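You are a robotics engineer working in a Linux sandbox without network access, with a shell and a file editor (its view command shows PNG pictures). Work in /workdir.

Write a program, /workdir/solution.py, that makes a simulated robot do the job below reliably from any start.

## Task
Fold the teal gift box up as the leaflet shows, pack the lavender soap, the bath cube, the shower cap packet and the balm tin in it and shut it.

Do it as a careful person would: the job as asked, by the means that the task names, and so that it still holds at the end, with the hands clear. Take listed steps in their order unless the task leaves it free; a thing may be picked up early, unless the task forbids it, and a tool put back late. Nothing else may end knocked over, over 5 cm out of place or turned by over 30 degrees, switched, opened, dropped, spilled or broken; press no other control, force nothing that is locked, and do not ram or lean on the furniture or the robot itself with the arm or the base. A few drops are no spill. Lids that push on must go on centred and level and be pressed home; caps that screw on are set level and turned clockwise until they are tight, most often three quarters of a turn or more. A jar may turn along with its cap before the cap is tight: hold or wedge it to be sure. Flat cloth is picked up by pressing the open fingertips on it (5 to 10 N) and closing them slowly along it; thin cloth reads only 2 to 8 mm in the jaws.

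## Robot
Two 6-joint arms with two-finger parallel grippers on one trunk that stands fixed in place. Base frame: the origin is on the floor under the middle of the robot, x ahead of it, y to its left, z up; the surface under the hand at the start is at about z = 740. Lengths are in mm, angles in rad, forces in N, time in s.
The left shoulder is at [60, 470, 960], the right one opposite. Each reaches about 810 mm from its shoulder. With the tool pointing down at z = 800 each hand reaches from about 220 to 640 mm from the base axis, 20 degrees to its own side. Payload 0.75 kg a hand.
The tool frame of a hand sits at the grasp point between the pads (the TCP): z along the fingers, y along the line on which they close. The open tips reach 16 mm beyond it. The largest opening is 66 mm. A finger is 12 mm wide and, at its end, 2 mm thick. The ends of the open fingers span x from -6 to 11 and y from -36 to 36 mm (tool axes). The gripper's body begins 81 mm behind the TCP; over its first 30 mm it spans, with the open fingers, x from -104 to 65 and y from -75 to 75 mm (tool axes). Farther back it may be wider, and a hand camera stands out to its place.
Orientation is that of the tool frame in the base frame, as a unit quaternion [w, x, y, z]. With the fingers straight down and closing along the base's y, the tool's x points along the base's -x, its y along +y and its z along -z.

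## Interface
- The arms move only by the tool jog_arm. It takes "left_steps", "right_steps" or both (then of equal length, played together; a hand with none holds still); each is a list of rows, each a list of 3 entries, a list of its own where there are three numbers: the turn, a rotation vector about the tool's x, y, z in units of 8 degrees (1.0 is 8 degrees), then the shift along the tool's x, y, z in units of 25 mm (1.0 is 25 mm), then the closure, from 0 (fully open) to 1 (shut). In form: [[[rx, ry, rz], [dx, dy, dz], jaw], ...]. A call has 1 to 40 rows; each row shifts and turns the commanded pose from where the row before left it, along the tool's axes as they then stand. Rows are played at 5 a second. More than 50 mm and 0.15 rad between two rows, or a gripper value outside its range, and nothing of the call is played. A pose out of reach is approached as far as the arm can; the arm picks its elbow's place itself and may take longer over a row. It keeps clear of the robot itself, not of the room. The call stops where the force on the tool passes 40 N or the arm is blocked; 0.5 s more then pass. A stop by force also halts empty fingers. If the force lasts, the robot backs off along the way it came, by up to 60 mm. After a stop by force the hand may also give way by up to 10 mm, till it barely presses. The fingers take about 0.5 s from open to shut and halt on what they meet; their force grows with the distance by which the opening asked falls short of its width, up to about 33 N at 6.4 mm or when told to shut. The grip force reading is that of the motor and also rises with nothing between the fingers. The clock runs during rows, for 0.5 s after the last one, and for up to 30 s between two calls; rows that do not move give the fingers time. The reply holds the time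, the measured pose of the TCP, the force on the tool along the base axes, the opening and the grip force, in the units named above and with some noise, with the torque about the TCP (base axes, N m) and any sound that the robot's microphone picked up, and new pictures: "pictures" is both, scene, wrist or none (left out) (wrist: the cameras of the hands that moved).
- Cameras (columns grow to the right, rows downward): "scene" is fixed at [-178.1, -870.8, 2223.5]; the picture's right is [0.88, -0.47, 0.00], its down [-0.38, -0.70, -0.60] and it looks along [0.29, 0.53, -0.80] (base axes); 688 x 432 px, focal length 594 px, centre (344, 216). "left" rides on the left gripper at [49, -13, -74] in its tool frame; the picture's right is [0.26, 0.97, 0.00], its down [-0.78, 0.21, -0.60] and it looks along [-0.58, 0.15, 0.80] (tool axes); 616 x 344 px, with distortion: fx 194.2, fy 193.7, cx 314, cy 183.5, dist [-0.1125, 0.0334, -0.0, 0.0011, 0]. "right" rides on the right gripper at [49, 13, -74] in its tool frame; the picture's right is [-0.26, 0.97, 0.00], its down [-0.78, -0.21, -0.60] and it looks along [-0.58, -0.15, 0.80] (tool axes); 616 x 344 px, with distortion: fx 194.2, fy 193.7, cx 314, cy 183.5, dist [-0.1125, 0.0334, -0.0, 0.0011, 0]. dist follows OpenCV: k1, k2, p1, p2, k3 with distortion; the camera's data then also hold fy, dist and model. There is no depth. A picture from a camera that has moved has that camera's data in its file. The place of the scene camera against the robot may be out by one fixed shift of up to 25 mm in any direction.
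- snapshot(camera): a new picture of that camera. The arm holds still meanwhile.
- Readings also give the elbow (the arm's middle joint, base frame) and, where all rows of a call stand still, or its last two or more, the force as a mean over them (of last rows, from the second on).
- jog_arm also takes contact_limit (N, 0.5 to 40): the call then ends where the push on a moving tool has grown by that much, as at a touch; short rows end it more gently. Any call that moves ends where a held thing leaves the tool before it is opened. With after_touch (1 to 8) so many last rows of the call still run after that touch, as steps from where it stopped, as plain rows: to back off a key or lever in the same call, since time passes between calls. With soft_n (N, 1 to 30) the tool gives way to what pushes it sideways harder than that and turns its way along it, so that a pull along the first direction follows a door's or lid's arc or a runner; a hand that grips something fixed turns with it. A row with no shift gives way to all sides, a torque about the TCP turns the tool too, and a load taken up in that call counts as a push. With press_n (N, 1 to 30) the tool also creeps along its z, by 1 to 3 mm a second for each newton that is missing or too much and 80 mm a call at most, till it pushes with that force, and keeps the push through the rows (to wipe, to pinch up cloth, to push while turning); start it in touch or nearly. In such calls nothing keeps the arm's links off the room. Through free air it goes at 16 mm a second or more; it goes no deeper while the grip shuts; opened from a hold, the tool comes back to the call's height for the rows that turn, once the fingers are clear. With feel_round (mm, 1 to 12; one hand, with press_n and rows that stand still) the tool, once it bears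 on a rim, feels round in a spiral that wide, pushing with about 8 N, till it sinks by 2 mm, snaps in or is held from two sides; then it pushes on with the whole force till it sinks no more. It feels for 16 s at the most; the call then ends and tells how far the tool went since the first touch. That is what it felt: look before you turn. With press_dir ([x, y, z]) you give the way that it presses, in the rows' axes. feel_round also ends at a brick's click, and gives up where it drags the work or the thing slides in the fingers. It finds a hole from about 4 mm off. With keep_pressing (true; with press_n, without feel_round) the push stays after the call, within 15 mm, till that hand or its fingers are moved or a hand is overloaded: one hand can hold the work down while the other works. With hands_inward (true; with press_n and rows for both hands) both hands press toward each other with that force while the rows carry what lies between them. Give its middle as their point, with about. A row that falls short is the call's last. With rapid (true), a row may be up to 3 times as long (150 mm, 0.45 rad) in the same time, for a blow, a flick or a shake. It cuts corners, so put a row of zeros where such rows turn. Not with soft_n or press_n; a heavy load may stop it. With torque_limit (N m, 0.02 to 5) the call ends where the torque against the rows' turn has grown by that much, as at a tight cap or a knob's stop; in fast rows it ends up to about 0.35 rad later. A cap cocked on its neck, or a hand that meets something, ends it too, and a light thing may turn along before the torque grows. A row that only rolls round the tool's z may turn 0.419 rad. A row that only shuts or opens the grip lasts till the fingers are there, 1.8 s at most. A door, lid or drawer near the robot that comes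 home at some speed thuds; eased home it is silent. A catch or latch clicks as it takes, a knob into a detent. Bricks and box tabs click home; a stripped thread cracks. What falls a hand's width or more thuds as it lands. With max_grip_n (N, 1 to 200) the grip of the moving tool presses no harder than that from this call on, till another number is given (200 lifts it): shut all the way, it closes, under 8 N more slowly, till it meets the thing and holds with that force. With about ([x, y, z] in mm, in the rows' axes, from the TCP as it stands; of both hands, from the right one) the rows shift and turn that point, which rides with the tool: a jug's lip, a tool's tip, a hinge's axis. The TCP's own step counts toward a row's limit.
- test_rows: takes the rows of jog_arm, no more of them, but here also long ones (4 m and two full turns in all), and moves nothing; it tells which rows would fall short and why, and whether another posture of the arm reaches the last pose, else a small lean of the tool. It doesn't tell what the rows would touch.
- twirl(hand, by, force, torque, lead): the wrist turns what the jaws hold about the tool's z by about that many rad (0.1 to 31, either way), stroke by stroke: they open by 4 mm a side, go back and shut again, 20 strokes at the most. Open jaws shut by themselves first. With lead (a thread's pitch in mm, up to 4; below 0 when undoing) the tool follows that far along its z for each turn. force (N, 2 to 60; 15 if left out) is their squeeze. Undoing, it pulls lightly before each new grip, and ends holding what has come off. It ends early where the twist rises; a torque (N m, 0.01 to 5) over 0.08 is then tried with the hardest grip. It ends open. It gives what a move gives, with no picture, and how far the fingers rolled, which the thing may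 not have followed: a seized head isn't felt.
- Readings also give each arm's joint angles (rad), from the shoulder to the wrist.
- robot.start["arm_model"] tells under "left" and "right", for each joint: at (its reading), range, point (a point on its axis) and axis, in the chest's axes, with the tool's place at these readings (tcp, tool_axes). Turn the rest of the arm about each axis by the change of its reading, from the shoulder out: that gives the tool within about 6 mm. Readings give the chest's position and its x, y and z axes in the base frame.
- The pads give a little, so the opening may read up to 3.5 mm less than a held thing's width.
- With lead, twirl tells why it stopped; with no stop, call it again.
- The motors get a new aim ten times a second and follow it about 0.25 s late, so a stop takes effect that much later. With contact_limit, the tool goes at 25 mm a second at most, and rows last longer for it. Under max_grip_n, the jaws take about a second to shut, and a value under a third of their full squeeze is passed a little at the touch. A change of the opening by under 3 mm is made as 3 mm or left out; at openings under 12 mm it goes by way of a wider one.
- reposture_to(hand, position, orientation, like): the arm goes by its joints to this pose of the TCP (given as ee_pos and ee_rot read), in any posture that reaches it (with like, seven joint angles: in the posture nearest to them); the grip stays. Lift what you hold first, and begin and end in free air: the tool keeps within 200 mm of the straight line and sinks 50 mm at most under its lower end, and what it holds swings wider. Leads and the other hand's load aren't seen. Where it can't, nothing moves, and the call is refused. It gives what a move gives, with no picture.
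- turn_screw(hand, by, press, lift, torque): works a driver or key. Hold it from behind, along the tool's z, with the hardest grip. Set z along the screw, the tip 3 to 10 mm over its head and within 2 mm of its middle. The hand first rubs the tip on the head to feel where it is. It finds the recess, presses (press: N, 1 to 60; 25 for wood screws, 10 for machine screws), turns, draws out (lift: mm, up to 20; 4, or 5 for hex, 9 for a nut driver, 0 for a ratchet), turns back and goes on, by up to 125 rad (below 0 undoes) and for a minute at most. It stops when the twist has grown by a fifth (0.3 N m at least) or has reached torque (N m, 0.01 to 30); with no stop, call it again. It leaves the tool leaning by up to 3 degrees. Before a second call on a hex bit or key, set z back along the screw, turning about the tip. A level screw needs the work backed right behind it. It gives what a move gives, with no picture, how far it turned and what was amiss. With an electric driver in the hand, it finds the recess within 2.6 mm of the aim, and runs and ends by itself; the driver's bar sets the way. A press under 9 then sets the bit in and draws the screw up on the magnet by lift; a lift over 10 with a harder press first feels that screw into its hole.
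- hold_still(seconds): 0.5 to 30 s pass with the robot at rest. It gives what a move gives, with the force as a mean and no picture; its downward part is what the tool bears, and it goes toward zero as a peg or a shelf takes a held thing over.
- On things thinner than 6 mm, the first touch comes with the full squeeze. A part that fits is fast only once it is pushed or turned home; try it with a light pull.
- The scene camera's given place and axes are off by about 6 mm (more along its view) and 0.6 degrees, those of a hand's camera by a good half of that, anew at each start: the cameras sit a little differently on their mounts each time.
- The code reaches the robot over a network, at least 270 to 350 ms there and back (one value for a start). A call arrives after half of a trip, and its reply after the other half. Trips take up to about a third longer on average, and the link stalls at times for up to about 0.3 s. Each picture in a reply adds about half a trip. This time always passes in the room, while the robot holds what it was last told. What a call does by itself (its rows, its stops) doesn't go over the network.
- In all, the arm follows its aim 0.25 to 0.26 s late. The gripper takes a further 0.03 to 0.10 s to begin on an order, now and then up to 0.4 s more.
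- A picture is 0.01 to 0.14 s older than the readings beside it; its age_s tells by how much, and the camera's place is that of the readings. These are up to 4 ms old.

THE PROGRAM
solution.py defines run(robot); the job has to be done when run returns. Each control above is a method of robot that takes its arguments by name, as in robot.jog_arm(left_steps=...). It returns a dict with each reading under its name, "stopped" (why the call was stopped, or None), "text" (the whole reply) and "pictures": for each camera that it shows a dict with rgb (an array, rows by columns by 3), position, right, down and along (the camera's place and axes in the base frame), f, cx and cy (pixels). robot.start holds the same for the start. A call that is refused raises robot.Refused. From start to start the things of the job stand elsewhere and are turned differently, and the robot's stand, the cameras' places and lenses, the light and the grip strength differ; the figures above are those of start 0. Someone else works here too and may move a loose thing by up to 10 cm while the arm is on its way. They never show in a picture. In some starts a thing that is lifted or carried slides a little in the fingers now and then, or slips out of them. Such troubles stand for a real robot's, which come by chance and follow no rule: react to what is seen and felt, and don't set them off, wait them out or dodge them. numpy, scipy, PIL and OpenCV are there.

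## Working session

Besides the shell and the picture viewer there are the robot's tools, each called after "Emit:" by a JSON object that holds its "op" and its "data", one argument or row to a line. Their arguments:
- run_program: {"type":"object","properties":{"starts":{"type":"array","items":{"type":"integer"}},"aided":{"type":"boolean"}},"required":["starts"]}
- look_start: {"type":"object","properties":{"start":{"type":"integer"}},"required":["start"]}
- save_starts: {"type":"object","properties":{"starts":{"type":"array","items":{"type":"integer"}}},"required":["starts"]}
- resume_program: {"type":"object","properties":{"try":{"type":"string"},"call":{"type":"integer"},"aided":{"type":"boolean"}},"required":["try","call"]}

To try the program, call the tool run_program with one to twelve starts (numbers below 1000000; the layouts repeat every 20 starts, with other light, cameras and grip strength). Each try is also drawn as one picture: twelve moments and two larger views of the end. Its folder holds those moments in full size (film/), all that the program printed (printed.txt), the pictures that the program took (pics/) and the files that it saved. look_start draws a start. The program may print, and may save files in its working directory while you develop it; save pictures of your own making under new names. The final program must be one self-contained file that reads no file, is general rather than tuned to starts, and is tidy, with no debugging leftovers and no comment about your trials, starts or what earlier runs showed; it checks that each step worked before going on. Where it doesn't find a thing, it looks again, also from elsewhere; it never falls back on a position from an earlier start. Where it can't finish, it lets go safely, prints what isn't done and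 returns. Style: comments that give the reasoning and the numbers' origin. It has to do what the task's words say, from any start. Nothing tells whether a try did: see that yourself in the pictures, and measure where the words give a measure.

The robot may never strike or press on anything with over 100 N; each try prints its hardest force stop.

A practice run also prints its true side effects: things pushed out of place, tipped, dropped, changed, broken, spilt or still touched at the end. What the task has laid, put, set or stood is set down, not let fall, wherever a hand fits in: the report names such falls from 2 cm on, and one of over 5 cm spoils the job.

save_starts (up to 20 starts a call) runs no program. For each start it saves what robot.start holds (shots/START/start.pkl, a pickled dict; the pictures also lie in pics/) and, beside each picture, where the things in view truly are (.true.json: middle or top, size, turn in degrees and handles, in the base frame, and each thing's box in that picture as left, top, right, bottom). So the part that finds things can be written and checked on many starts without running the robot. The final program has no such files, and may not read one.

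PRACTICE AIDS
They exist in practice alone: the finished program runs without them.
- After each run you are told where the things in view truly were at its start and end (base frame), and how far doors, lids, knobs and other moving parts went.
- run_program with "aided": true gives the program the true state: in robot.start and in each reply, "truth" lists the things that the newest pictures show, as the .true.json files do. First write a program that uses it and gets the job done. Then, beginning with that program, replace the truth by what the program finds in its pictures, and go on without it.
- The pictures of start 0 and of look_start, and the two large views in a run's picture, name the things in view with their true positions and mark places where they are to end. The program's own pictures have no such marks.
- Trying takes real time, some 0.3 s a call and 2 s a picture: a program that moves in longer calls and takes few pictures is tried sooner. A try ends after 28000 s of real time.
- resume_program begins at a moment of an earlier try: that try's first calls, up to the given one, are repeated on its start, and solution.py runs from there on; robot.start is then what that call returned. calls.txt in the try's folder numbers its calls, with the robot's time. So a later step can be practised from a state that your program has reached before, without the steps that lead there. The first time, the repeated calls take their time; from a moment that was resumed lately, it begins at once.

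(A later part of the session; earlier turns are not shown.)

```bash
cd /workdir; ls; wc -l src/*.py; ls runs | tail -20
```

```text
dev
pics
runs
shots
solution.py
src
start0
tmp
  174 src/10_geom.py
   64 src/15_body.py
  191 src/20_motion.py
  128 src/30_box.py
  237 src/40_vision.py
   82 src/45_items.py
   58 src/50_calib.py
  196 src/60_eyes.py
  343 src/70_fold.py
   88 src/75_pack.py
  248 src/80_main.py
   12 src/90_run.py
 1821 total
036_start19
037_start19
038_start19
039_start19
040_start19
041_start19
042_start19
043_start19
044_start0
044_start12
044_start19
045_start0
045_start12
045_start19
046_start0
046_start12
046_start15
046_start4
046_start6
046_start7
```

```bash
cd /workdir; cat src/10_geom.py src/15_body.py src/20_motion.py
```

```text
from contextlib import suppress
from functools import partial
from itertools import product

import numpy as np
import cv2
from scipy.optimize import least_squares
from scipy.spatial.transform import Rotation

rad, deg = np.radians, np.degrees
HANDS = ('left', 'right')
TABLE_Z = 740.0


class Failed(Exception):
    """A step could not be done; the text says which."""


# --------------------------------------------------------------------------
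# Rigid transforms (4 x 4, mm)
# --------------------------------------------------------------------------
def Rx(a):
    c, s = np.cos(a), np.sin(a)
    return np.array([[1, 0, 0], [0, c, -s], [0, s, c]])


def Ry(a):
    c, s = np.cos(a), np.sin(a)
    return np.array([[c, 0, s], [0, 1, 0], [-s, 0, c]])


def Rz(a):
    c, s = np.cos(a), np.sin(a)
    return np.array([[c, -s, 0], [s, c, 0], [0, 0, 1]])


def rotm(v):
    return cv2.Rodrigues(np.asarray(v, float))[0]


def rotvec(R):
    return Rotation.from_matrix(R).as_rotvec()


def frame(R=None, p=(0, 0, 0)):
    T = np.eye(4)
    T[:3, 3] = p
    if R is not None:
        T[:3, :3] = R
    return T


def inv(T):
    return frame(T[:3, :3].T, -T[:3, :3].T @ T[:3, 3])


def apply(T, P):
    return np.asarray(P, float) @ T[:3, :3].T + T[:3, 3]


def twist(x):
    """Small motion from six numbers: turn (mrad), shift (mm)."""
    return frame(rotm(np.asarray(x[:3]) / 1000), x[3:6])


def untwist(T):
    return np.r_[rotvec(T[:3, :3]) * 1000, T[:3, 3]]


def shifted(T, d):
    return frame(T[:3, :3], T[:3, 3] + np.asarray(d, float))


def blend(A, B, u):
    R = A[:3, :3] @ rotm(rotvec(A[:3, :3].T @ B[:3, :3]) * u)
    return frame(R, A[:3, 3] + (B[:3, 3] - A[:3, 3]) * u)


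def apart(A, B):
    """Distance (mm) and angle (rad) between two poses."""
    cos = (np.trace(A[:3, :3].T @ B[:3, :3]) - 1) / 2
    return np.linalg.norm(A[:3, 3] - B[:3, 3]), np.arccos(np.clip(cos, -1, 1))


def unit(v):
    v = np.asarray(v, float)
    return v / (np.linalg.norm(v, axis=-1, keepdims=True) + 1e-12)


def wrap(a):
    return (a + np.pi) % (2 * np.pi) - np.pi


def yaw_of(T):
    return np.arctan2(T[1, 0], T[0, 0])


def on_table(x, y, yaw):
    return frame(Rz(yaw), (x, y, TABLE_Z))


# --------------------------------------------------------------------------
# Arm kinematics.  Lengths and ranges are those of robot.start["arm_model"],
# turned back to zero angles; the unused third joint is left out.
# --------------------------------------------------------------------------
UPPER_ARM = np.array([59.5, 0, 300.0])
FOREARM, WRIST_TO_TCP = 300.0, 199.8
Q_LOW = np.array([-3.054, -1.815, 0.035, -3.054, -1.832, -3.054])
Q_HIGH = np.array([3.054, 1.2217, 3.106, 3.054, 2.199, 3.054])
SHOULDER = {'left': np.array([60.0, 470, 960]), 'right': np.array([60.0, -470, 960])}
JOINT_SIGN = {'left': np.array([-1, 1, 1, -1, 1, -1]), 'right': np.ones(6)}
DOWN = np.diag([-1.0, 1, -1])


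def chain(hand, q):
    """A point on each joint's axis, the axes, and the tool's pose."""
    R0 = Rz(q[0])
    R1 = R0 @ Ry(q[1])
    R2 = R1 @ Ry(q[2])
    R3 = R2 @ Rz(q[3])
    R4 = R3 @ Ry(q[4])
    R5 = R4 @ Rz(q[5])
    S = SHOULDER[hand]
    E = S + R1 @ UPPER_ARM
    W = E + R2[:, 2] * FOREARM
    axes = np.array([R0[:, 2], R0[:, 1], R0[:, 1], R2[:, 2], R3[:, 1], R4[:, 2]])
    return np.array([S, S, E, W, W, W]), axes, frame(R5, W + R5[:, 2] * WRIST_TO_TCP)


def fk(hand, q):
    return chain(hand, q)[2]


def levers(hand, q):
    """Motion of the TCP (mm) per rad of each joint, 3 x 6."""
    points, axes, T = chain(hand, q)
    return np.cross(axes, T[:3, 3] - points).T


def ik(hand, T, near=None):
    """Elbow-up joint angles for a pose, with the wrist bent the usual way or nearest to `near`; None beyond reach."""
    W = T[:3, 3] - WRIST_TO_TCP * T[:3, 2] - SHOULDER[hand]
    r = np.hypot(W[0], W[1])
    upper, kink = np.hypot(UPPER_ARM[0], UPPER_ARM[2]), np.arctan2(UPPER_ARM[0], UPPER_ARM[2])
    cos = (r * r + W[2] ** 2 - upper ** 2 - FOREARM ** 2) / (2 * upper * FOREARM)
    if abs(cos) > 1:
        return None
    bend = np.arccos(cos)
    q0 = np.arctan2(W[1], W[0])
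    q1 = np.arctan2(r, W[2]) - np.arctan2(FOREARM * np.sin(bend), upper + FOREARM * cos) - kink
    M = (Rz(q0) @ Ry(q1 + bend + kink)).T @ T[:3, :3]
    a, b, c = np.arctan2(M[1, 2], M[0, 2]), np.arccos(np.clip(M[2, 2], -1, 1)), np.arctan2(M[2, 1], -M[2, 0])
    if near is None:
        return np.array([q0, q1, bend + kink, a, b, c])
    wrists = [near[3:] + wrap(np.array(w) - near[3:]) for w in ([a, b, c], [a + np.pi, -b, c + np.pi])]
    return np.r_[q0, q1, bend + kink, min(wrists, key=lambda w: np.abs(w - near[3:]).sum())]


def in_range(q, margin=0.0):
    return q is not None and bool(np.all(q >= Q_LOW + margin) and np.all(q <= Q_HIGH - margin))


def gravity_torque(hand, q):
    """Rough load on each joint (N m) from typical link masses (kg); it sets friction and sag."""
    points, axes, T = chain(hand, q)
    S, E, W = points[1:4]
    links = [(0.8, S + (E - S) * 0.7, 1), (0.32, E + (W - E) * 0.35, 2), (0.41, E + (W - E) * 0.83, 3),
             (0.12, W + T[:3, 2] * 45, 4), (0.85, W + T[:3, 2] * 105 - T[:3, 0] * 25, 5)]
    torque = np.zeros(6)
    for mass, centre, last in links:
        arm = (centre - points)[:last + 1]
        torque[:last + 1] += 9.81e-3 * mass * (arm[:, 0] * axes[:last + 1, 1] - arm[:, 1] * axes[:last + 1, 0])
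    return torque



# --------------------------------------------------------------------------
# The gripper's shape, as blocks (x0, x1, y0, y1, z0, z1) in the tool frame.
# Sizes are the stated ones, filled in from pictures of one hand by the other.
# --------------------------------------------------------------------------
OPEN = 66.0
TIP = np.array([2.5, 0, 15.7])      # middle of the line between the fingertips
TIP_HALF = 4.5                      # half the width of a fingertip
BODY = [(-18, 35, -75, 75, -110, -75),      # rail
        (35, 68, -35, 35, -100, -70),       # camera
        (-125, -30, -25, 25, -160, -100),   # bracket opposite the camera
        (-30, 30, -35, 35, -240, -110)]     # wrist
FINGER = [(-3, 8, 0, 4, 8, 15.7), (-8, 13, 0, 9, -5, 8), (-15, 20, 0, 16, -22, -5), (-27, 32, 0, 27, -75, -22)]
PLATFORM = np.array([(-400, 180, -680, 680, 770, 830)], float)      # the plate that the arms stand on


def gripper_blocks(width, fingers=True):
    blocks = list(BODY)
    for x0, x1, y0, y1, z0, z1 in FINGER if fingers else []:
        blocks += [(x0, x1, width / 2 + y0, width / 2 + y1, z0, z1), (x0, x1, -width / 2 - y1, -width / 2 - y0, z0, z1)]
    return np.array(blocks, float)


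def block_points(blocks):
    grid = np.stack(np.meshgrid(*[(0, 0.5, 1)] * 3), -1).reshape(-1, 3)
    return (blocks[:, None, ::2] + grid * (blocks[:, None, 1::2] - blocks[:, None, ::2])).reshape(-1, 3)


def gap_to_blocks(points, blocks):
    """Least distance from points to blocks; below zero inside one."""
    d = np.maximum(blocks[:, ::2] - points[:, None], points[:, None] - blocks[:, 1::2])
    return (np.linalg.norm(np.maximum(d, 0), axis=2) + np.minimum(d.max(2), 0)).min()


def clearance(T, width, obstacles):
    blocks = gripper_blocks(width)
    return min(gap_to_blocks(apply(inv(T), obstacles), blocks), gap_to_blocks(apply(T, block_points(blocks)), PLATFORM))


def gap_between_hands(A, width_a, B, width_b):
    a, b = gripper_blocks(width_a), gripper_blocks(width_b)
    return min(gap_to_blocks(apply(inv(B) @ A, block_points(a)), b), gap_to_blocks(apply(inv(A) @ B, block_points(b)), a))


def gap_to_forearm(A, hand, B):
    """From a gripper at A to the forearm, about 35 mm in radius, of the hand that is at B."""
    elbow, wrist = chain(hand, ik(hand, B))[0][2:4]
    return gap_to_blocks(apply(inv(A), np.linspace(elbow, wrist, 8)), np.array(BODY, float)) - 35


def tool_axes(fingers, camera_side):
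    """Orientation with the fingers along one direction and the hand's camera toward another."""
    z = unit(fingers)
    x = unit(np.asarray(camera_side, float) - z * (z @ camera_side))
    return np.array([x, np.cross(z, x), z]).T


def tips_at(R, point, toward=(0, 0, 0), width=0.0):
    """Pose that has the fingertips' lower corners around `point`.

    With `toward`, one fingertip is at the point and the other lies `width` off on that side."""
    side = np.sign(R[:, 1] @ toward) * width / 2
    return frame(R, np.asarray(point, float) + R[:, 1] * side - R @ TIP + (0, 0, TIP_HALF * abs(R[2, 0])))


# --------------------------------------------------------------------------
# Motion.  All poses here are true ones: the readings plus the joint offsets
# that the calibration finds.
# --------------------------------------------------------------------------
STIFFNESS = np.array([43.0, 265, 227, 10, 37, 10])     # N m / rad of the joints
ROW_TIME = 0.2
USUAL_WRIST = np.array([0, 0, 0, 0, 1.2, 0])
NO_LOAD = np.zeros(6)


class Stopped(Failed):
    """The robot cut a move short."""


class Arm:
    def __init__(self, name, reply):
        self.name = name
        self.side = np.sign(SHOULDER[name][1])
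        self.offset = np.zeros(6)       # true minus read joint angles
        self.mount = np.eye(4)          # true camera against the camera as given
        self.trim = np.zeros(6)         # learnt rest error of the joints
        self.read(reply)
        self.opening = OPEN             # what the fingers were last told
        self.forget_aim()

    def forget_aim(self):
        """After a stop the motors' aim is only known to lie near the readings."""
        self.aim, self.goal, self.load, self.aim_known = self.q.copy(), self.pose, NO_LOAD, False

    def read(self, reply):
        coarse = np.array(reply[self.name + '_joint angles'])[[0, 1, 3, 4, 5, 6]] * JOINT_SIGN[self.name]
        # The position is given more finely than the angles, so it corrects them.
        J = levers(self.name, coarse)
        miss = np.array(reply[self.name + '_ee_pos']) - fk(self.name, coarse)[:3, 3]
        self.q = coarse + J.T @ np.linalg.solve(J @ J.T + 1e4 * np.eye(3), miss)
        self.width = reply[self.name + '_width']
        self.felt = np.array(reply[self.name + '_ft_force'])

    @property
    def pose(self):
        return fk(self.name, self.q + self.offset)

    def joints(self, T, near=None):
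        """Joint readings at which the tool truly has pose T."""
        q = ik(self.name, T, (self.q if near is None else near) + self.offset)
        return None if q is None else q - self.offset

    def aim_for(self, q, way, load):
        """The aim that brings the soft joints to q, moving in direction `way` (-1..1 each), under a load.

        Sag and dead band (mrad) were fitted to the rest errors after free moves."""
        g = gravity_torque(self.name, q)
        sag = np.array([0, 2.7 * g[1] + 1, 4, 8.5 * g[3], 4 * g[4], 0]) / 1000
        band = np.array([2.5, 6.5 + 1.5 * abs(g[1]), 7.5, 3.3, 5.2, 5]) / 1000
        points, axes, T = chain(self.name, q + self.offset)
        torque = np.cross(axes, T[:3, 3] - points) @ load[:3] + axes @ load[3:]
        return np.clip(q - sag - self.trim + way * band + torque / 1000 / STIFFNESS, Q_LOW + 0.003, Q_HIGH - 0.003)


class Path:
    """Way points for one hand; a step is (pose, opening, load), and one step makes one row."""

    def __init__(self, arm):
        self.arm = arm
        self.steps = []
        self.end = (arm.goal, arm.opening, arm.load)

    def to(self, T=None, speed=60.0, opening=None, push=None, at=None, rows=None):
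        """Straight on to T, at `speed` mm/s (a rad of turn counts as 200 mm).

        `push` is the force (N) that the hand is to put on the work by then, at the point `at`."""
        A, opening0, load0 = self.end
        T = A if T is None else T
        opening = opening0 if opening is None else opening
        load = load0
        if push is not None:
            lever = T[:3, :3] @ TIP if at is None else at - T[:3, 3]
            load = np.r_[np.zeros(3) + push, np.cross(lever, np.zeros(3) + push)]
        length, angle = apart(A, T)
        n = rows or max(1, int(np.ceil(max(length, 200 * angle) / (speed * ROW_TIME))))
        for u in np.arange(1, n + 1) / n:
            self.steps.append((blend(A, T, u), opening0 + (opening - opening0) * u, load0 + (load - load0) * u))
        self.end = self.steps[-1]
        return self

    def by(self, shift, speed=60.0, **more):
        return self.to(shifted(self.end[0], shift), speed, **more)

    def through(self, poses, speed):
        for T in poses:
            self.to(T, speed)
        return self

    def wait(self, rows):
        return self.to(rows=rows)

    def swing(self, T, opening=None, speed=170.0):
        """On to T along a line that is straight in the joints, for long moves in free air."""
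        arm = self.arm
        q0, q1 = ik(arm.name, self.end[0], arm.q), ik(arm.name, T)
        if q1 is None:
            raise Failed('the %s hand cannot reach %s' % (arm.name, T[:3, 3].round()))
        n = int(np.abs((q1 - q0) * [550, 550, 400, 200, 200, 150]).max() / (speed * ROW_TIME)) + 1
        for u in np.arange(1, n + 1) / n:
            self.to(fk(arm.name, q0 + (q1 - q0) * u), opening=opening, push=0, rows=1)
        return self


class Rig:
    def __init__(self, robot):
        self.robot = robot
        self.reply = robot.start
        self.heard = ''
        self.arms = {h: Arm(h, robot.start) for h in HANDS}

    def take(self, reply):
        self.reply = reply
        self.heard += str(reply.get('heard', ''))
        for arm in self.arms.values():
            arm.read(reply)

    def wait(self, seconds):
        self.take(self.robot.hold_still(seconds=seconds))

    def regain_aim(self, arm):
        """Rows count from the motors' aim; one absolute move, in free air, makes it known."""
        if not arm.aim_known:
            T = fk(arm.name, arm.aim)
            x, y, z, w = Rotation.from_matrix(T[:3, :3]).as_quat()
            like = np.insert(arm.aim * JOINT_SIGN[arm.name], 2, 0.0)
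            self.take(self.robot.reposture_to(hand=arm.name, position=T[:3, 3].tolist(), orientation=[w, x, y, z],
                                              like=like.tolist()))
            arm.aim_known = True

    def aims(self, path, rows):
        """Joint aims and openings for a path, drawn out to `rows` rows."""
        arm = path.arm
        steps = path.steps + [path.end] * (rows - len(path.steps))
        q, way, out = arm.q, np.zeros(6), []
        for T, opening, load in steps:
            new = arm.joints(T, q)
            if not in_range(new):
                raise Failed('the %s hand cannot reach %s' % (arm.name, T[:3, 3].round()))
            way = np.clip(way + (new - q) / 0.002, -1, 1)
            q = new
            out.append((arm.aim_for(q, way, load), opening))
        # Two rows let the joints arrive; the last takes the friction lead off, so they do not creep on.
        return out + [out[-1]] * 2 + [(arm.aim_for(q, 0, load), opening)], q, way

    def play(self, *paths, learn=False, **options):
        """Play paths of one or both hands together."""
        rows = max(len(p.steps) for p in paths)
        plans = [self.aims(p, rows) for p in paths]
        table = []      # per row, the row of each hand
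        last = [p.arm.aim for p in paths]
        for k in range(rows + 3):
            new = [plan[0][k] for plan in plans]
            moves = [apart(fk(p.arm.name, a), fk(p.arm.name, b)) for p, a, (b, _) in zip(paths, last, new)]
            parts = int(max(max(d / 45, a / 0.135) for d, a in moves)) + 1     # limits of one row
            for i in range(parts):
                line = []
                for p, a, (b, opening) in zip(paths, last, new):
                    D = inv(fk(p.arm.name, a + (b - a) * i / parts)) @ fk(p.arm.name, a + (b - a) * (i + 1) / parts)
                    line.append([(deg(rotvec(D[:3, :3])) / 8).tolist(), (D[:3, 3] / 25).tolist(),
                                 float(np.clip(1 - opening / OPEN, 0, 1))])
                table.append(line)
            last = [b for b, _ in new]
        for part in np.array_split(np.arange(len(table)), (len(table) + 39) // 40):
            steps = {p.arm.name + '_steps': [table[k][i] for k in part] for i, p in enumerate(paths)}
            self.take(self.robot.jog_arm(**steps, **options))
            if self.reply['stopped'] or any('out of reach' in key for key in self.reply):
                for p in paths:
                    p.arm.forget_aim()
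                    p.arm.opening = p.arm.width
                raise Stopped('a move was cut short: %s' % (self.reply['stopped'] or 'out of reach'))
        for p, (aims, q, way) in zip(paths, plans):
            arm = p.arm
            arm.aim = aims[-1][0]
            arm.goal, arm.opening, arm.load = p.end
            if learn:
                arm.trim += 0.2 * np.clip(arm.q - q, -0.01, 0.01) * (np.abs(way) > 0.99)

    def settle(self, *arms, within=1.2, tries=4):
        """Nudge hands that stand in free air until the readings are on the goal."""
        for _ in range(tries):
            off = [a for a in arms if apart(a.pose, a.goal)[0] > within]
            if not off:
                break
            self.play(*[Path(a).wait(1) for a in off], learn=True)
```

```bash
cd /workdir; cat src/30_box.py src/40_vision.py
```

```text
# --------------------------------------------------------------------------
# The box, as rigid panels on hinges.  Box frame: origin on the table under
# the middle of the floor, +y toward the lid.  Outlines (mm) were measured on
# the flat blank; names end in + or - for the side in x.
# --------------------------------------------------------------------------
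CARD = 1.9


def _panels():
    def both(half):
        return half + [(-x, y) for x, y in half[::-1]]

    # name: (parent, point on the hinge, axis about which it folds up, outline)
    table = {
        'floor': (None, (0, 0), (1, 0), both([(96, -79.5), (96, 79.5)])),
        'front': ('floor', (0, -79.5), (-1, 0), both([(95.5, -131.5), (95.5, -79.5)])),
        'top': ('front', (0, -131.5), (-1, 0), both([(94, -136.5), (94, -131.5)])),
        'inner': ('top', (0, -136.5), (-1, 0), both([(91, -187.5), (93.7, -136.5)])),
        'back': ('floor', (0, 79.5), (1, 0), both([(95.5, 79.5), (95.5, 131.5)])),
        'lid': ('back', (0, 131.5), (1, 0), both([(93, 131.5), (93, 283.6)])),
        'flap': ('lid', (0, 283.6), (1, 0), both([(88.2, 283.6), (76.6, 328)])),
    }
    for s, tag in ((1, '+'), (-1, '-')):
        def mirrored(points):
            return [(s * x, y) for x, y in points][::s]

        table['side' + tag] = ('floor', (96 * s, 0), (0, -s), mirrored([(96, -77), (148, -77), (148, 77), (96, 77)]))
        table['ear_f' + tag] = ('side' + tag, (122 * s, -77), (-1, 0), mirrored(
            [(98, -137.8), (136.6, -137.8), (146.6, -117.6), (146.6, -77), (98, -77)]))
        table['ear_b' + tag] = ('side' + tag, (122 * s, 77), (1, 0), mirrored(
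            [(98, 77), (146.6, 77), (146.6, 113.7), (136.6, 133.8), (98, 133.8)]))
        table['wing' + tag] = ('lid', (93 * s, 208), (0, -s), mirrored(
            [(93, 135.6), (108.2, 141.2), (123, 157.8), (137.5, 184.8), (137.5, 261.1), (93, 278.8)]))
    return {name: (parent, np.r_[point, CARD / 2], np.r_[axis, 0.0], np.array(outline, float))
            for name, (parent, point, axis, outline) in table.items()}


PANELS = _panels()
NAMES = list(PANELS)
CREASES = NAMES[1:]


class Box:
    """Pose of the floor and the angle (degrees) of each crease."""

    def __init__(self, pose, angles=None):
        self.pose = pose
        self.angles = dict.fromkeys(CREASES, 0.0)
        self.angles.update(angles or {})

    def but(self, changes=None, pose=None):
        return Box(self.pose if pose is None else pose, {**self.angles, **(changes or {})})

    def frames(self):
        """For each panel, the transform from its place in the flat blank to the base frame."""
        out = {'floor': self.pose}
        for name in CREASES:
            parent, point, axis, _ = PANELS[name]
            R = rotm(axis * rad(self.angles[name]))
            out[name] = out[parent] @ frame(R, point - R @ point)
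        return out


RIM_STEP = 6.0


def _edge_samples():
    """Points along the panels' rims: panel, point, outward direction, and whether it is a hinge."""
    rows = []
    hinges = [(NAMES.index(n), NAMES.index(PANELS[n][0]), PANELS[n][1][:2], PANELS[n][2][:2]) for n in CREASES]
    for i, name in enumerate(NAMES):
        outline = PANELS[name][3]
        for a, b in zip(outline, np.roll(outline, -1, 0)):
            length = np.linalg.norm(b - a)
            if length < 8:
                continue
            d = (b - a) / length
            mate = -1
            for child, parent, point, axis in hinges:
                if i in (child, parent) and abs(d @ axis) > 0.999 and abs((a - point) @ [-d[1], d[0]]) < 0.1:
                    mate = child + parent - i
            for u in np.linspace(3, length - 3, int(length / RIM_STEP) + 1):
                p = a + d * u
                tab = name == 'inner' and p[1] < -187 and 36 < abs(p[0]) < 72
                rows.append((i, p[0], p[1] - 2 * tab, d[1], -d[0], mate))
    rows = np.array(rows)
    zero = np.zeros((len(rows), 1))
    return rows[:, 0].astype(int), np.hstack([rows[:, 1:3], zero + CARD / 2]), np.hstack([rows[:, 3:5], zero]), \
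        rows[:, 5].astype(int)


RIM_PANEL, RIM_POINT, RIM_OUT, RIM_MATE = _edge_samples()
# Outlines in six pieces an edge, since the hands' lenses bend straight lines.
OUTLINE_PANEL = np.concatenate([[i] * 6 * len(PANELS[n][3]) for i, n in enumerate(NAMES)])
OUTLINE_POINT = np.array([np.r_[a + (b - a) * k / 6, CARD / 2] for *_, outline in PANELS.values()
                          for a, b in zip(outline, np.roll(outline, -1, 0)) for k in range(6)])


def carried(frames, panels, points):
    """Where points of the flat blank are, given the panel of each."""
    F = np.array([frames[n] for n in NAMES])[panels]
    return np.einsum('nij,nj->ni', F[:, :3, :3], points) + F[:, :3, 3]


def carried_by(name):
    """A panel and all that hang on it."""
    return [name] + [n for child in CREASES if PANELS[child][0] == name for n in carried_by(child)]


RIM_MOVED = {name: np.isin(RIM_PANEL, [NAMES.index(n) for n in carried_by(name)]) for name in NAMES}


def panel_hits(frames, origin, rays):
    """Distance along each ray to each panel (inf where it misses), rays x panels."""
    out = np.full((len(rays), len(NAMES)), np.inf)
    for i, name in enumerate(NAMES):
        back = inv(frames[name])
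        o, d = apply(back, origin), rays @ back[:3, :3].T
        t = (CARD / 2 - o[2]) / np.where(np.abs(d[:, 2]) < 1e-9, 1e-9, d[:, 2])
        p = o[:2] + t[:, None] * d[:, :2]
        outline = PANELS[name][3]
        edge = np.roll(outline, -1, 0) - outline
        normal = np.c_[edge[:, 1], -edge[:, 0]]
        inside = np.all(p @ normal.T <= (outline * normal).sum(1), 1) & (t > 0)
        out[inside, i] = t[inside]
    return out


# --------------------------------------------------------------------------
# Pictures
# --------------------------------------------------------------------------
class View:
    """One picture with its camera; `pose` is the camera's (x right, y down, z along)."""

    def __init__(self, name, data):
        self.name = name
        self.rgb = data['rgb']
        self.f = np.array([data['f'], data.get('fy', data['f'])])
        self.centre = np.array([data['cx'], data['cy']]) - 0.5     # pixel middles are whole numbers
        self.dist = np.array(data.get('dist', np.zeros(5)), float)
        U, _, V = np.linalg.svd(np.array([data['right'], data['down'], data['along']]).T)
        self.given = self.pose = frame(U @ V, data['position'])
        image = self.rgb.astype(np.float32)
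        self.red = image[..., 0].copy()
        image = cv2.GaussianBlur(image, (0, 0), 0.7)
        self.hsv = cv2.cvtColor(image, cv2.COLOR_RGB2HSV)
        r, g, b = cv2.split(image)
        teal = (g - r > 0.25 * g + 5) & (b > 0.6 * g) & (b < 1.45 * g)
        dark = (np.maximum(np.maximum(r, g), b) < 70) & ~teal       # the robot
        self.teal, self.dark = teal.astype(np.float32), dark.astype(np.float32)
        self.light = 1 - self.teal - self.dark
        # The card's cut edges are tan: thin lines of red within the teal.
        disc = cv2.getStructuringElement(cv2.MORPH_ELLIPSE, (9, 9))
        within = cv2.erode(cv2.morphologyEx(self.teal, cv2.MORPH_CLOSE, disc), np.ones((3, 3)))
        self.tan = cv2.GaussianBlur(cv2.morphologyEx(r, cv2.MORPH_TOPHAT, disc) * within, (0, 0), 0.8)

    def project(self, P, pose=None):
        """Pixels of points, and which of them are in the picture."""
        X = apply(inv(self.pose if pose is None else pose), P)
        z = np.maximum(X[..., 2], 1e-3)
        x, y = X[..., 0] / z, X[..., 1] / z
        r2 = np.minimum(x * x + y * y, 9)
        k1, k2, p1, p2, k3 = self.dist
        gain = 1 + r2 * (k1 + r2 * (k2 + r2 * k3))
        gain = gain + 2 * np.clip(p1 * y + p2 * x, -0.1, 0.1)
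        uv = np.stack([x * gain + p2 * r2, y * gain + p1 * r2], -1) * self.f + self.centre
        size = np.array(self.rgb.shape[1::-1])
        return np.clip(uv, -1e4, 1e4), (X[..., 2] > 10) & np.all((uv > 1) & (uv < size - 2), -1)

    def ray(self, uv):
        flat = cv2.undistortPoints(np.array([[(uv - self.centre) / self.f]]), np.eye(3), self.dist)[0, 0]
        return self.pose[:3, :3] @ unit(np.r_[flat, 1])

    def sample(self, image, uv, outside=0.0):
        uv = uv.astype(np.float32)
        if uv.ndim == 2:
            return self.sample(image, uv[:, None], outside)[:, 0]
        return cv2.remap(image, uv[..., 0], uv[..., 1], cv2.INTER_LINEAR, borderValue=outside)

    def covers(self, frames):
        """Teal less light pixels within the box's outline: greatest where the outline is right."""
        uv, seen = self.project(carried(frames, OUTLINE_PANEL, OUTLINE_POINT))
        mask = np.zeros(self.teal.shape, np.uint8)
        for i in np.unique(OUTLINE_PANEL[seen]):
            cv2.fillPoly(mask, [np.int32(uv[OUTLINE_PANEL == i] * 8)], 1, shift=3)
        return (cv2.mean(self.teal, mask)[0] - cv2.mean(self.light, mask)[0]) * cv2.countNonZero(mask)


class Rims:
    """The rim points of a box that a view should show: on its outline, or as a cut edge before other card."""

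    def __init__(self, view, frames, pose=None, among=slice(None)):
        pose = view.pose if pose is None else pose
        eye, panel, local = pose[:3, 3], RIM_PANEL[among], RIM_POINT[among]
        P = carried(frames, panel, local)
        out, face = carried(frames, panel, local + RIM_OUT[among]) - P, carried(frames, panel, local + (0, 0, 1)) - P
        along = np.cross(face, out)
        depth = np.linalg.norm(P - eye, axis=1)
        pixel = (depth / view.f[0])[:, None]
        # `away` is across the line of sight and off the panel; the outer of the card's two faces makes the outline.
        away = unit(np.cross(along, P - eye))
        away *= np.where((away * out).sum(1) < 0, -1, 1)[:, None]
        lift = np.sign((face * away).sum(1))[:, None] * CARD / 2
        n, i = len(P), np.arange(len(P))
        hits = panel_hits(frames, eye, unit(np.vstack([P + face * lift + away * d * pixel for d in (2.5, -1.5)]) - eye))
        hits[n + i, panel] = np.inf
        outline, hidden = np.isinf(hits[:n].min(1)), hits[n:].min(1) < depth - 4
        cut = ~outline & (RIM_MATE[among] < 0) & (hits[:n].min(1) > depth + 8) & \
            ((out * (eye - P)).sum(1) / depth * CARD > 0.8 * pixel[:, 0])
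        lift[cut] = 0
        P = P + face * lift
        uv, seen = view.project(P, pose)
        keep = seen & ~hidden & (outline | cut)
        self.view, self.panel, self.cut = view, panel[keep], cut[keep]
        self.local, self.uv = (local + lift * (0, 0, 1))[keep], uv[keep]
        self.tangent = view.project((P + along * 0.5)[keep], pose)[0] - self.uv
        n = unit(self.tangent[:, ::-1] * (1, -1))
        self.normal = n * np.sign(((view.project((P + away * 0.5)[keep], pose)[0] - self.uv) * n).sum(1))[:, None]

    def across(self, image, steps, outside=0.0, aside=0.0):
        """The image along each point's normal."""
        line = (self.uv + aside * unit(self.tangent))[:, None] + steps[None, :, None] * self.normal[:, None]
        return self.view.sample(image, line, outside) if len(line) else np.zeros(line.shape[:2])

    def on_cuts(self):
        """Pixels of tan line that lie under the model's cut edges."""
        tan = np.clip(self.across(self.view.tan, np.arange(-1.0, 2)).mean(1) / 30 - 0.25, 0, 1)
        return (tan * self.cut * np.linalg.norm(self.tangent, axis=1)).sum() * 2 * RIM_STEP

    def search(self, reach):
        """Look along each normal for the step from teal to a light background, or for the tan line."""
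        view = self.view
        s = np.arange(-reach - 3, reach + 3.01, 0.5)
        red = self.across(view.red, s, np.nan)
        step = np.nan_to_num(red[:, 8:-4] - red[:, 4:-8])
        fits = (self.across(view.teal, s[:-12]) > 0.5) & (self.across(view.light, s[12:]) > 0.5) & (step > 25)
        s = s[6:-6]
        line = np.mean([self.across(view.tan, s, aside=d) for d in (-2, 0, 2)], 0)
        strength = np.where(self.cut[:, None], line, step)
        fits = np.where(self.cut[:, None], line > 12, fits)
        k = np.argmax(strength * fits * np.exp(-0.5 * (s / reach) ** 2), 1)
        i = np.arange(len(k))
        self.good = fits[i, k] & (k > 0) & (k < len(s) - 1)
        k = np.clip(k, 1, len(s) - 2)
        a, b, c = strength[i, k - 1], strength[i, k], strength[i, k + 1]
        # Blur draws a step 0.2 px into the darker card.
        d = s[k] + 0.5 * np.clip(0.5 * (a - c) / np.minimum(a - 2 * b + c, -1e-6), -1, 1) + 0.2 * ~self.cut
        self.found = self.uv + d[:, None] * self.normal
        return self

    def misses(self, frames, pose=None):
        """Pixels by which the model's rims lie outside those found."""
        g = self.good
        return ((self.view.project(carried(frames, self.panel[g], self.local[g]), pose)[0] - self.found[g]) * self.normal[g]).sum(1)


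def locate_camera(view, box, reaches):
    """Camera pose that lays the box's rims on the picture, its weight matrix, and the points that agree."""
    pose, frames = view.pose, box.frames()
    loose = np.array([100, 100, 100, 20, 20, 20.0])     # mrad, mm: only there to keep poor views solvable
    for reach in reaches:
        rims = Rims(view, frames, pose).search(reach)
        if rims.good.sum() < 25:
            return pose, np.zeros((6, 6)), 0
        fit = least_squares(lambda x: np.r_[rims.misses(frames, pose @ twist(x)), x / loose * reach / 10],
                            np.zeros(6), loss='cauchy', f_scale=reach / 6, x_scale=loose, max_nfev=12)
        pose = pose @ twist(fit.x)
    return pose, fit.jac[:-6].T @ fit.jac[:-6], int((np.abs(fit.fun[:-6]) < 0.7).sum())


def find_blank(views, cell=4.0):
    """Rough pose of the flat blank: its outline is tried at every turn against the teal on the table."""
    xs, ys = np.arange(-100, 1000, cell), np.arange(-800, 800, cell)
    grid = np.stack([*np.meshgrid(xs, ys), np.full((len(ys), len(xs)), TABLE_Z)], -1)
    vote = np.zeros(grid.shape[:2], np.float32)
    for view in views:
        uv, seen = view.project(grid)
        vote += seen * view.sample(view.teal - view.light, uv) * (1.0 if view.name == 'scene' else 0.3)
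    half, best = int(370 / cell), (-np.inf,)
    vote = cv2.copyMakeBorder(vote, half, half, half, half, cv2.BORDER_CONSTANT, value=0)
    for yaw in rad(np.arange(0, 360, 3.0)):
        shape = np.zeros((2 * half + 1,) * 2, np.uint8)
        for *_, outline in PANELS.values():
            cv2.fillConvexPoly(shape, np.int32(np.round(outline @ Rz(yaw)[:2, :2].T / cell + half)), 1)
        shape = 2.0 * shape - cv2.dilate(shape, np.ones((13, 13)))      # -1 in a band around it
        _, score, _, (i, j) = cv2.minMaxLoc(cv2.matchTemplate(vote, shape.astype(np.float32), cv2.TM_CCORR))
        best = max(best, (score, xs[i], ys[j], yaw))
    return on_table(*best[1:])


PLACE = {'x': frame(None, (1, 0, 0)), 'y': frame(None, (0, 1, 0))}


def scan_creases(views, box, loose):
    """Each doubtful crease in turn is set to the angle that best explains the pictures."""
    for sweep in range(2 if len(loose) > 1 else 1):
        for name, (low, likely, high) in loose.items():
            def merit(angle):
                frames = box.but({name: angle}).frames()
                seen = sum(v.covers(frames) + (v.name != 'scene' and 4 * Rims(v, frames, among=RIM_MOVED[name]).on_cuts())
                           for v in views)
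                return seen - 60 * np.log(1 + ((angle - likely) / (3 + (high - low) / 25)) ** 2)

            box = box.but({name: max(np.linspace(low, high, int((high - low) / 2) + 3), key=merit)})
    return box


def scan_place(views, box, step):
    """Slide and turn the box for as long as its outline covers the teal better."""
    def merit(T):
        return sum(v.covers(box.but(pose=T).frames()) * (10 if v.name == 'scene' else 1) for v in views)

    pose = box.pose
    while step > 2:
        moves = [frame(Rz(a * step / 200), (x * step, y * step, 0)) for x, y, a in np.vstack([np.zeros(3), np.eye(3), -np.eye(3)])]
        best = int(np.argmax([merit(pose @ M) for M in moves]))
        pose, step = pose @ moves[best], step if best else step / 2
    return box.but(pose=pose)


def fit_box(views, box, loose, reaches):
    """Lay the box's rims on the edges in the pictures; each camera may give by what the calibration leaves."""
    names = list(loose)
    spread = np.r_[10, 10, 50, [min((high - low) / 4, 4) for low, _, high in loose.values()],
                   np.tile([1.0, 1, 1, 0.3, 0.3, 0.3], len(views))]

    def varied(x):
        return box.but({n: box.angles[n] + d for n, d in zip(names, x[3:])}, box.pose @ frame(Rz(x[2] / 1000), (x[0], x[1], 0)))

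    def cameras(x):
        return [v.pose @ twist(d) for v, d in zip(views, x[3 + len(names):].reshape(-1, 6))]

    x = np.zeros(len(spread))
    for reach in reaches:
        rims = [Rims(v, varied(x).frames(), T).search(reach if v.name != 'scene' else 2.5) for v, T in zip(views, cameras(x))]

        def errors(x):
            frames = varied(x).frames()
            return np.concatenate([r.misses(frames, T) for r, T in zip(rims, cameras(x))] + [x / spread * reach / 6])

        x = least_squares(errors, x, loss='cauchy', f_scale=reach / 4, x_scale=spread, max_nfev=6).x
    return varied(x)


def track_box(views, box, loose):
    """`loose` gives the least, the likely and the greatest angle of each crease that may have moved."""
    box = box.but({name: likely for name, (_, likely, _) in loose.items()})
    box = scan_creases(views, scan_place(views, box, 8), {n: loose[n] for n in CREASES if n in loose})
    return fit_box(views, box, loose, (8, 4, 3))


def telling(view, box, what, pose=None):
    """How firmly a view pins down a crease or the box's place: rim points, weighed by how far a degree or mm moves them.

    In a picture that was taken, only points that lie on an edge count; from another `pose`, all that the fingers leave free."""
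    if what in PLACE:
        rims, nudged = Rims(view, box.frames(), pose), box.but(pose=box.pose @ PLACE[what])
    else:
        rims, nudged = Rims(view, box.frames(), pose, RIM_MOVED[what]), box.but({what: box.angles[what] + 1})
    shift = ((view.project(carried(nudged.frames(), rims.panel, rims.local), pose)[0] - rims.uv) * rims.normal).sum(1)
    weight = np.minimum(shift ** 2, 0.5) * np.where(rims.cut, 0.3, 1)       # tan lines are often broken or unlit
    if pose is None:
        return weight @ (rims.search(3).good & (np.linalg.norm(rims.found - rims.uv, axis=1) < 1.5))
    return weight @ (rims.across(view.dark, np.arange(-8.0, 9, 8)).max(1, initial=0) < 0.5)
```

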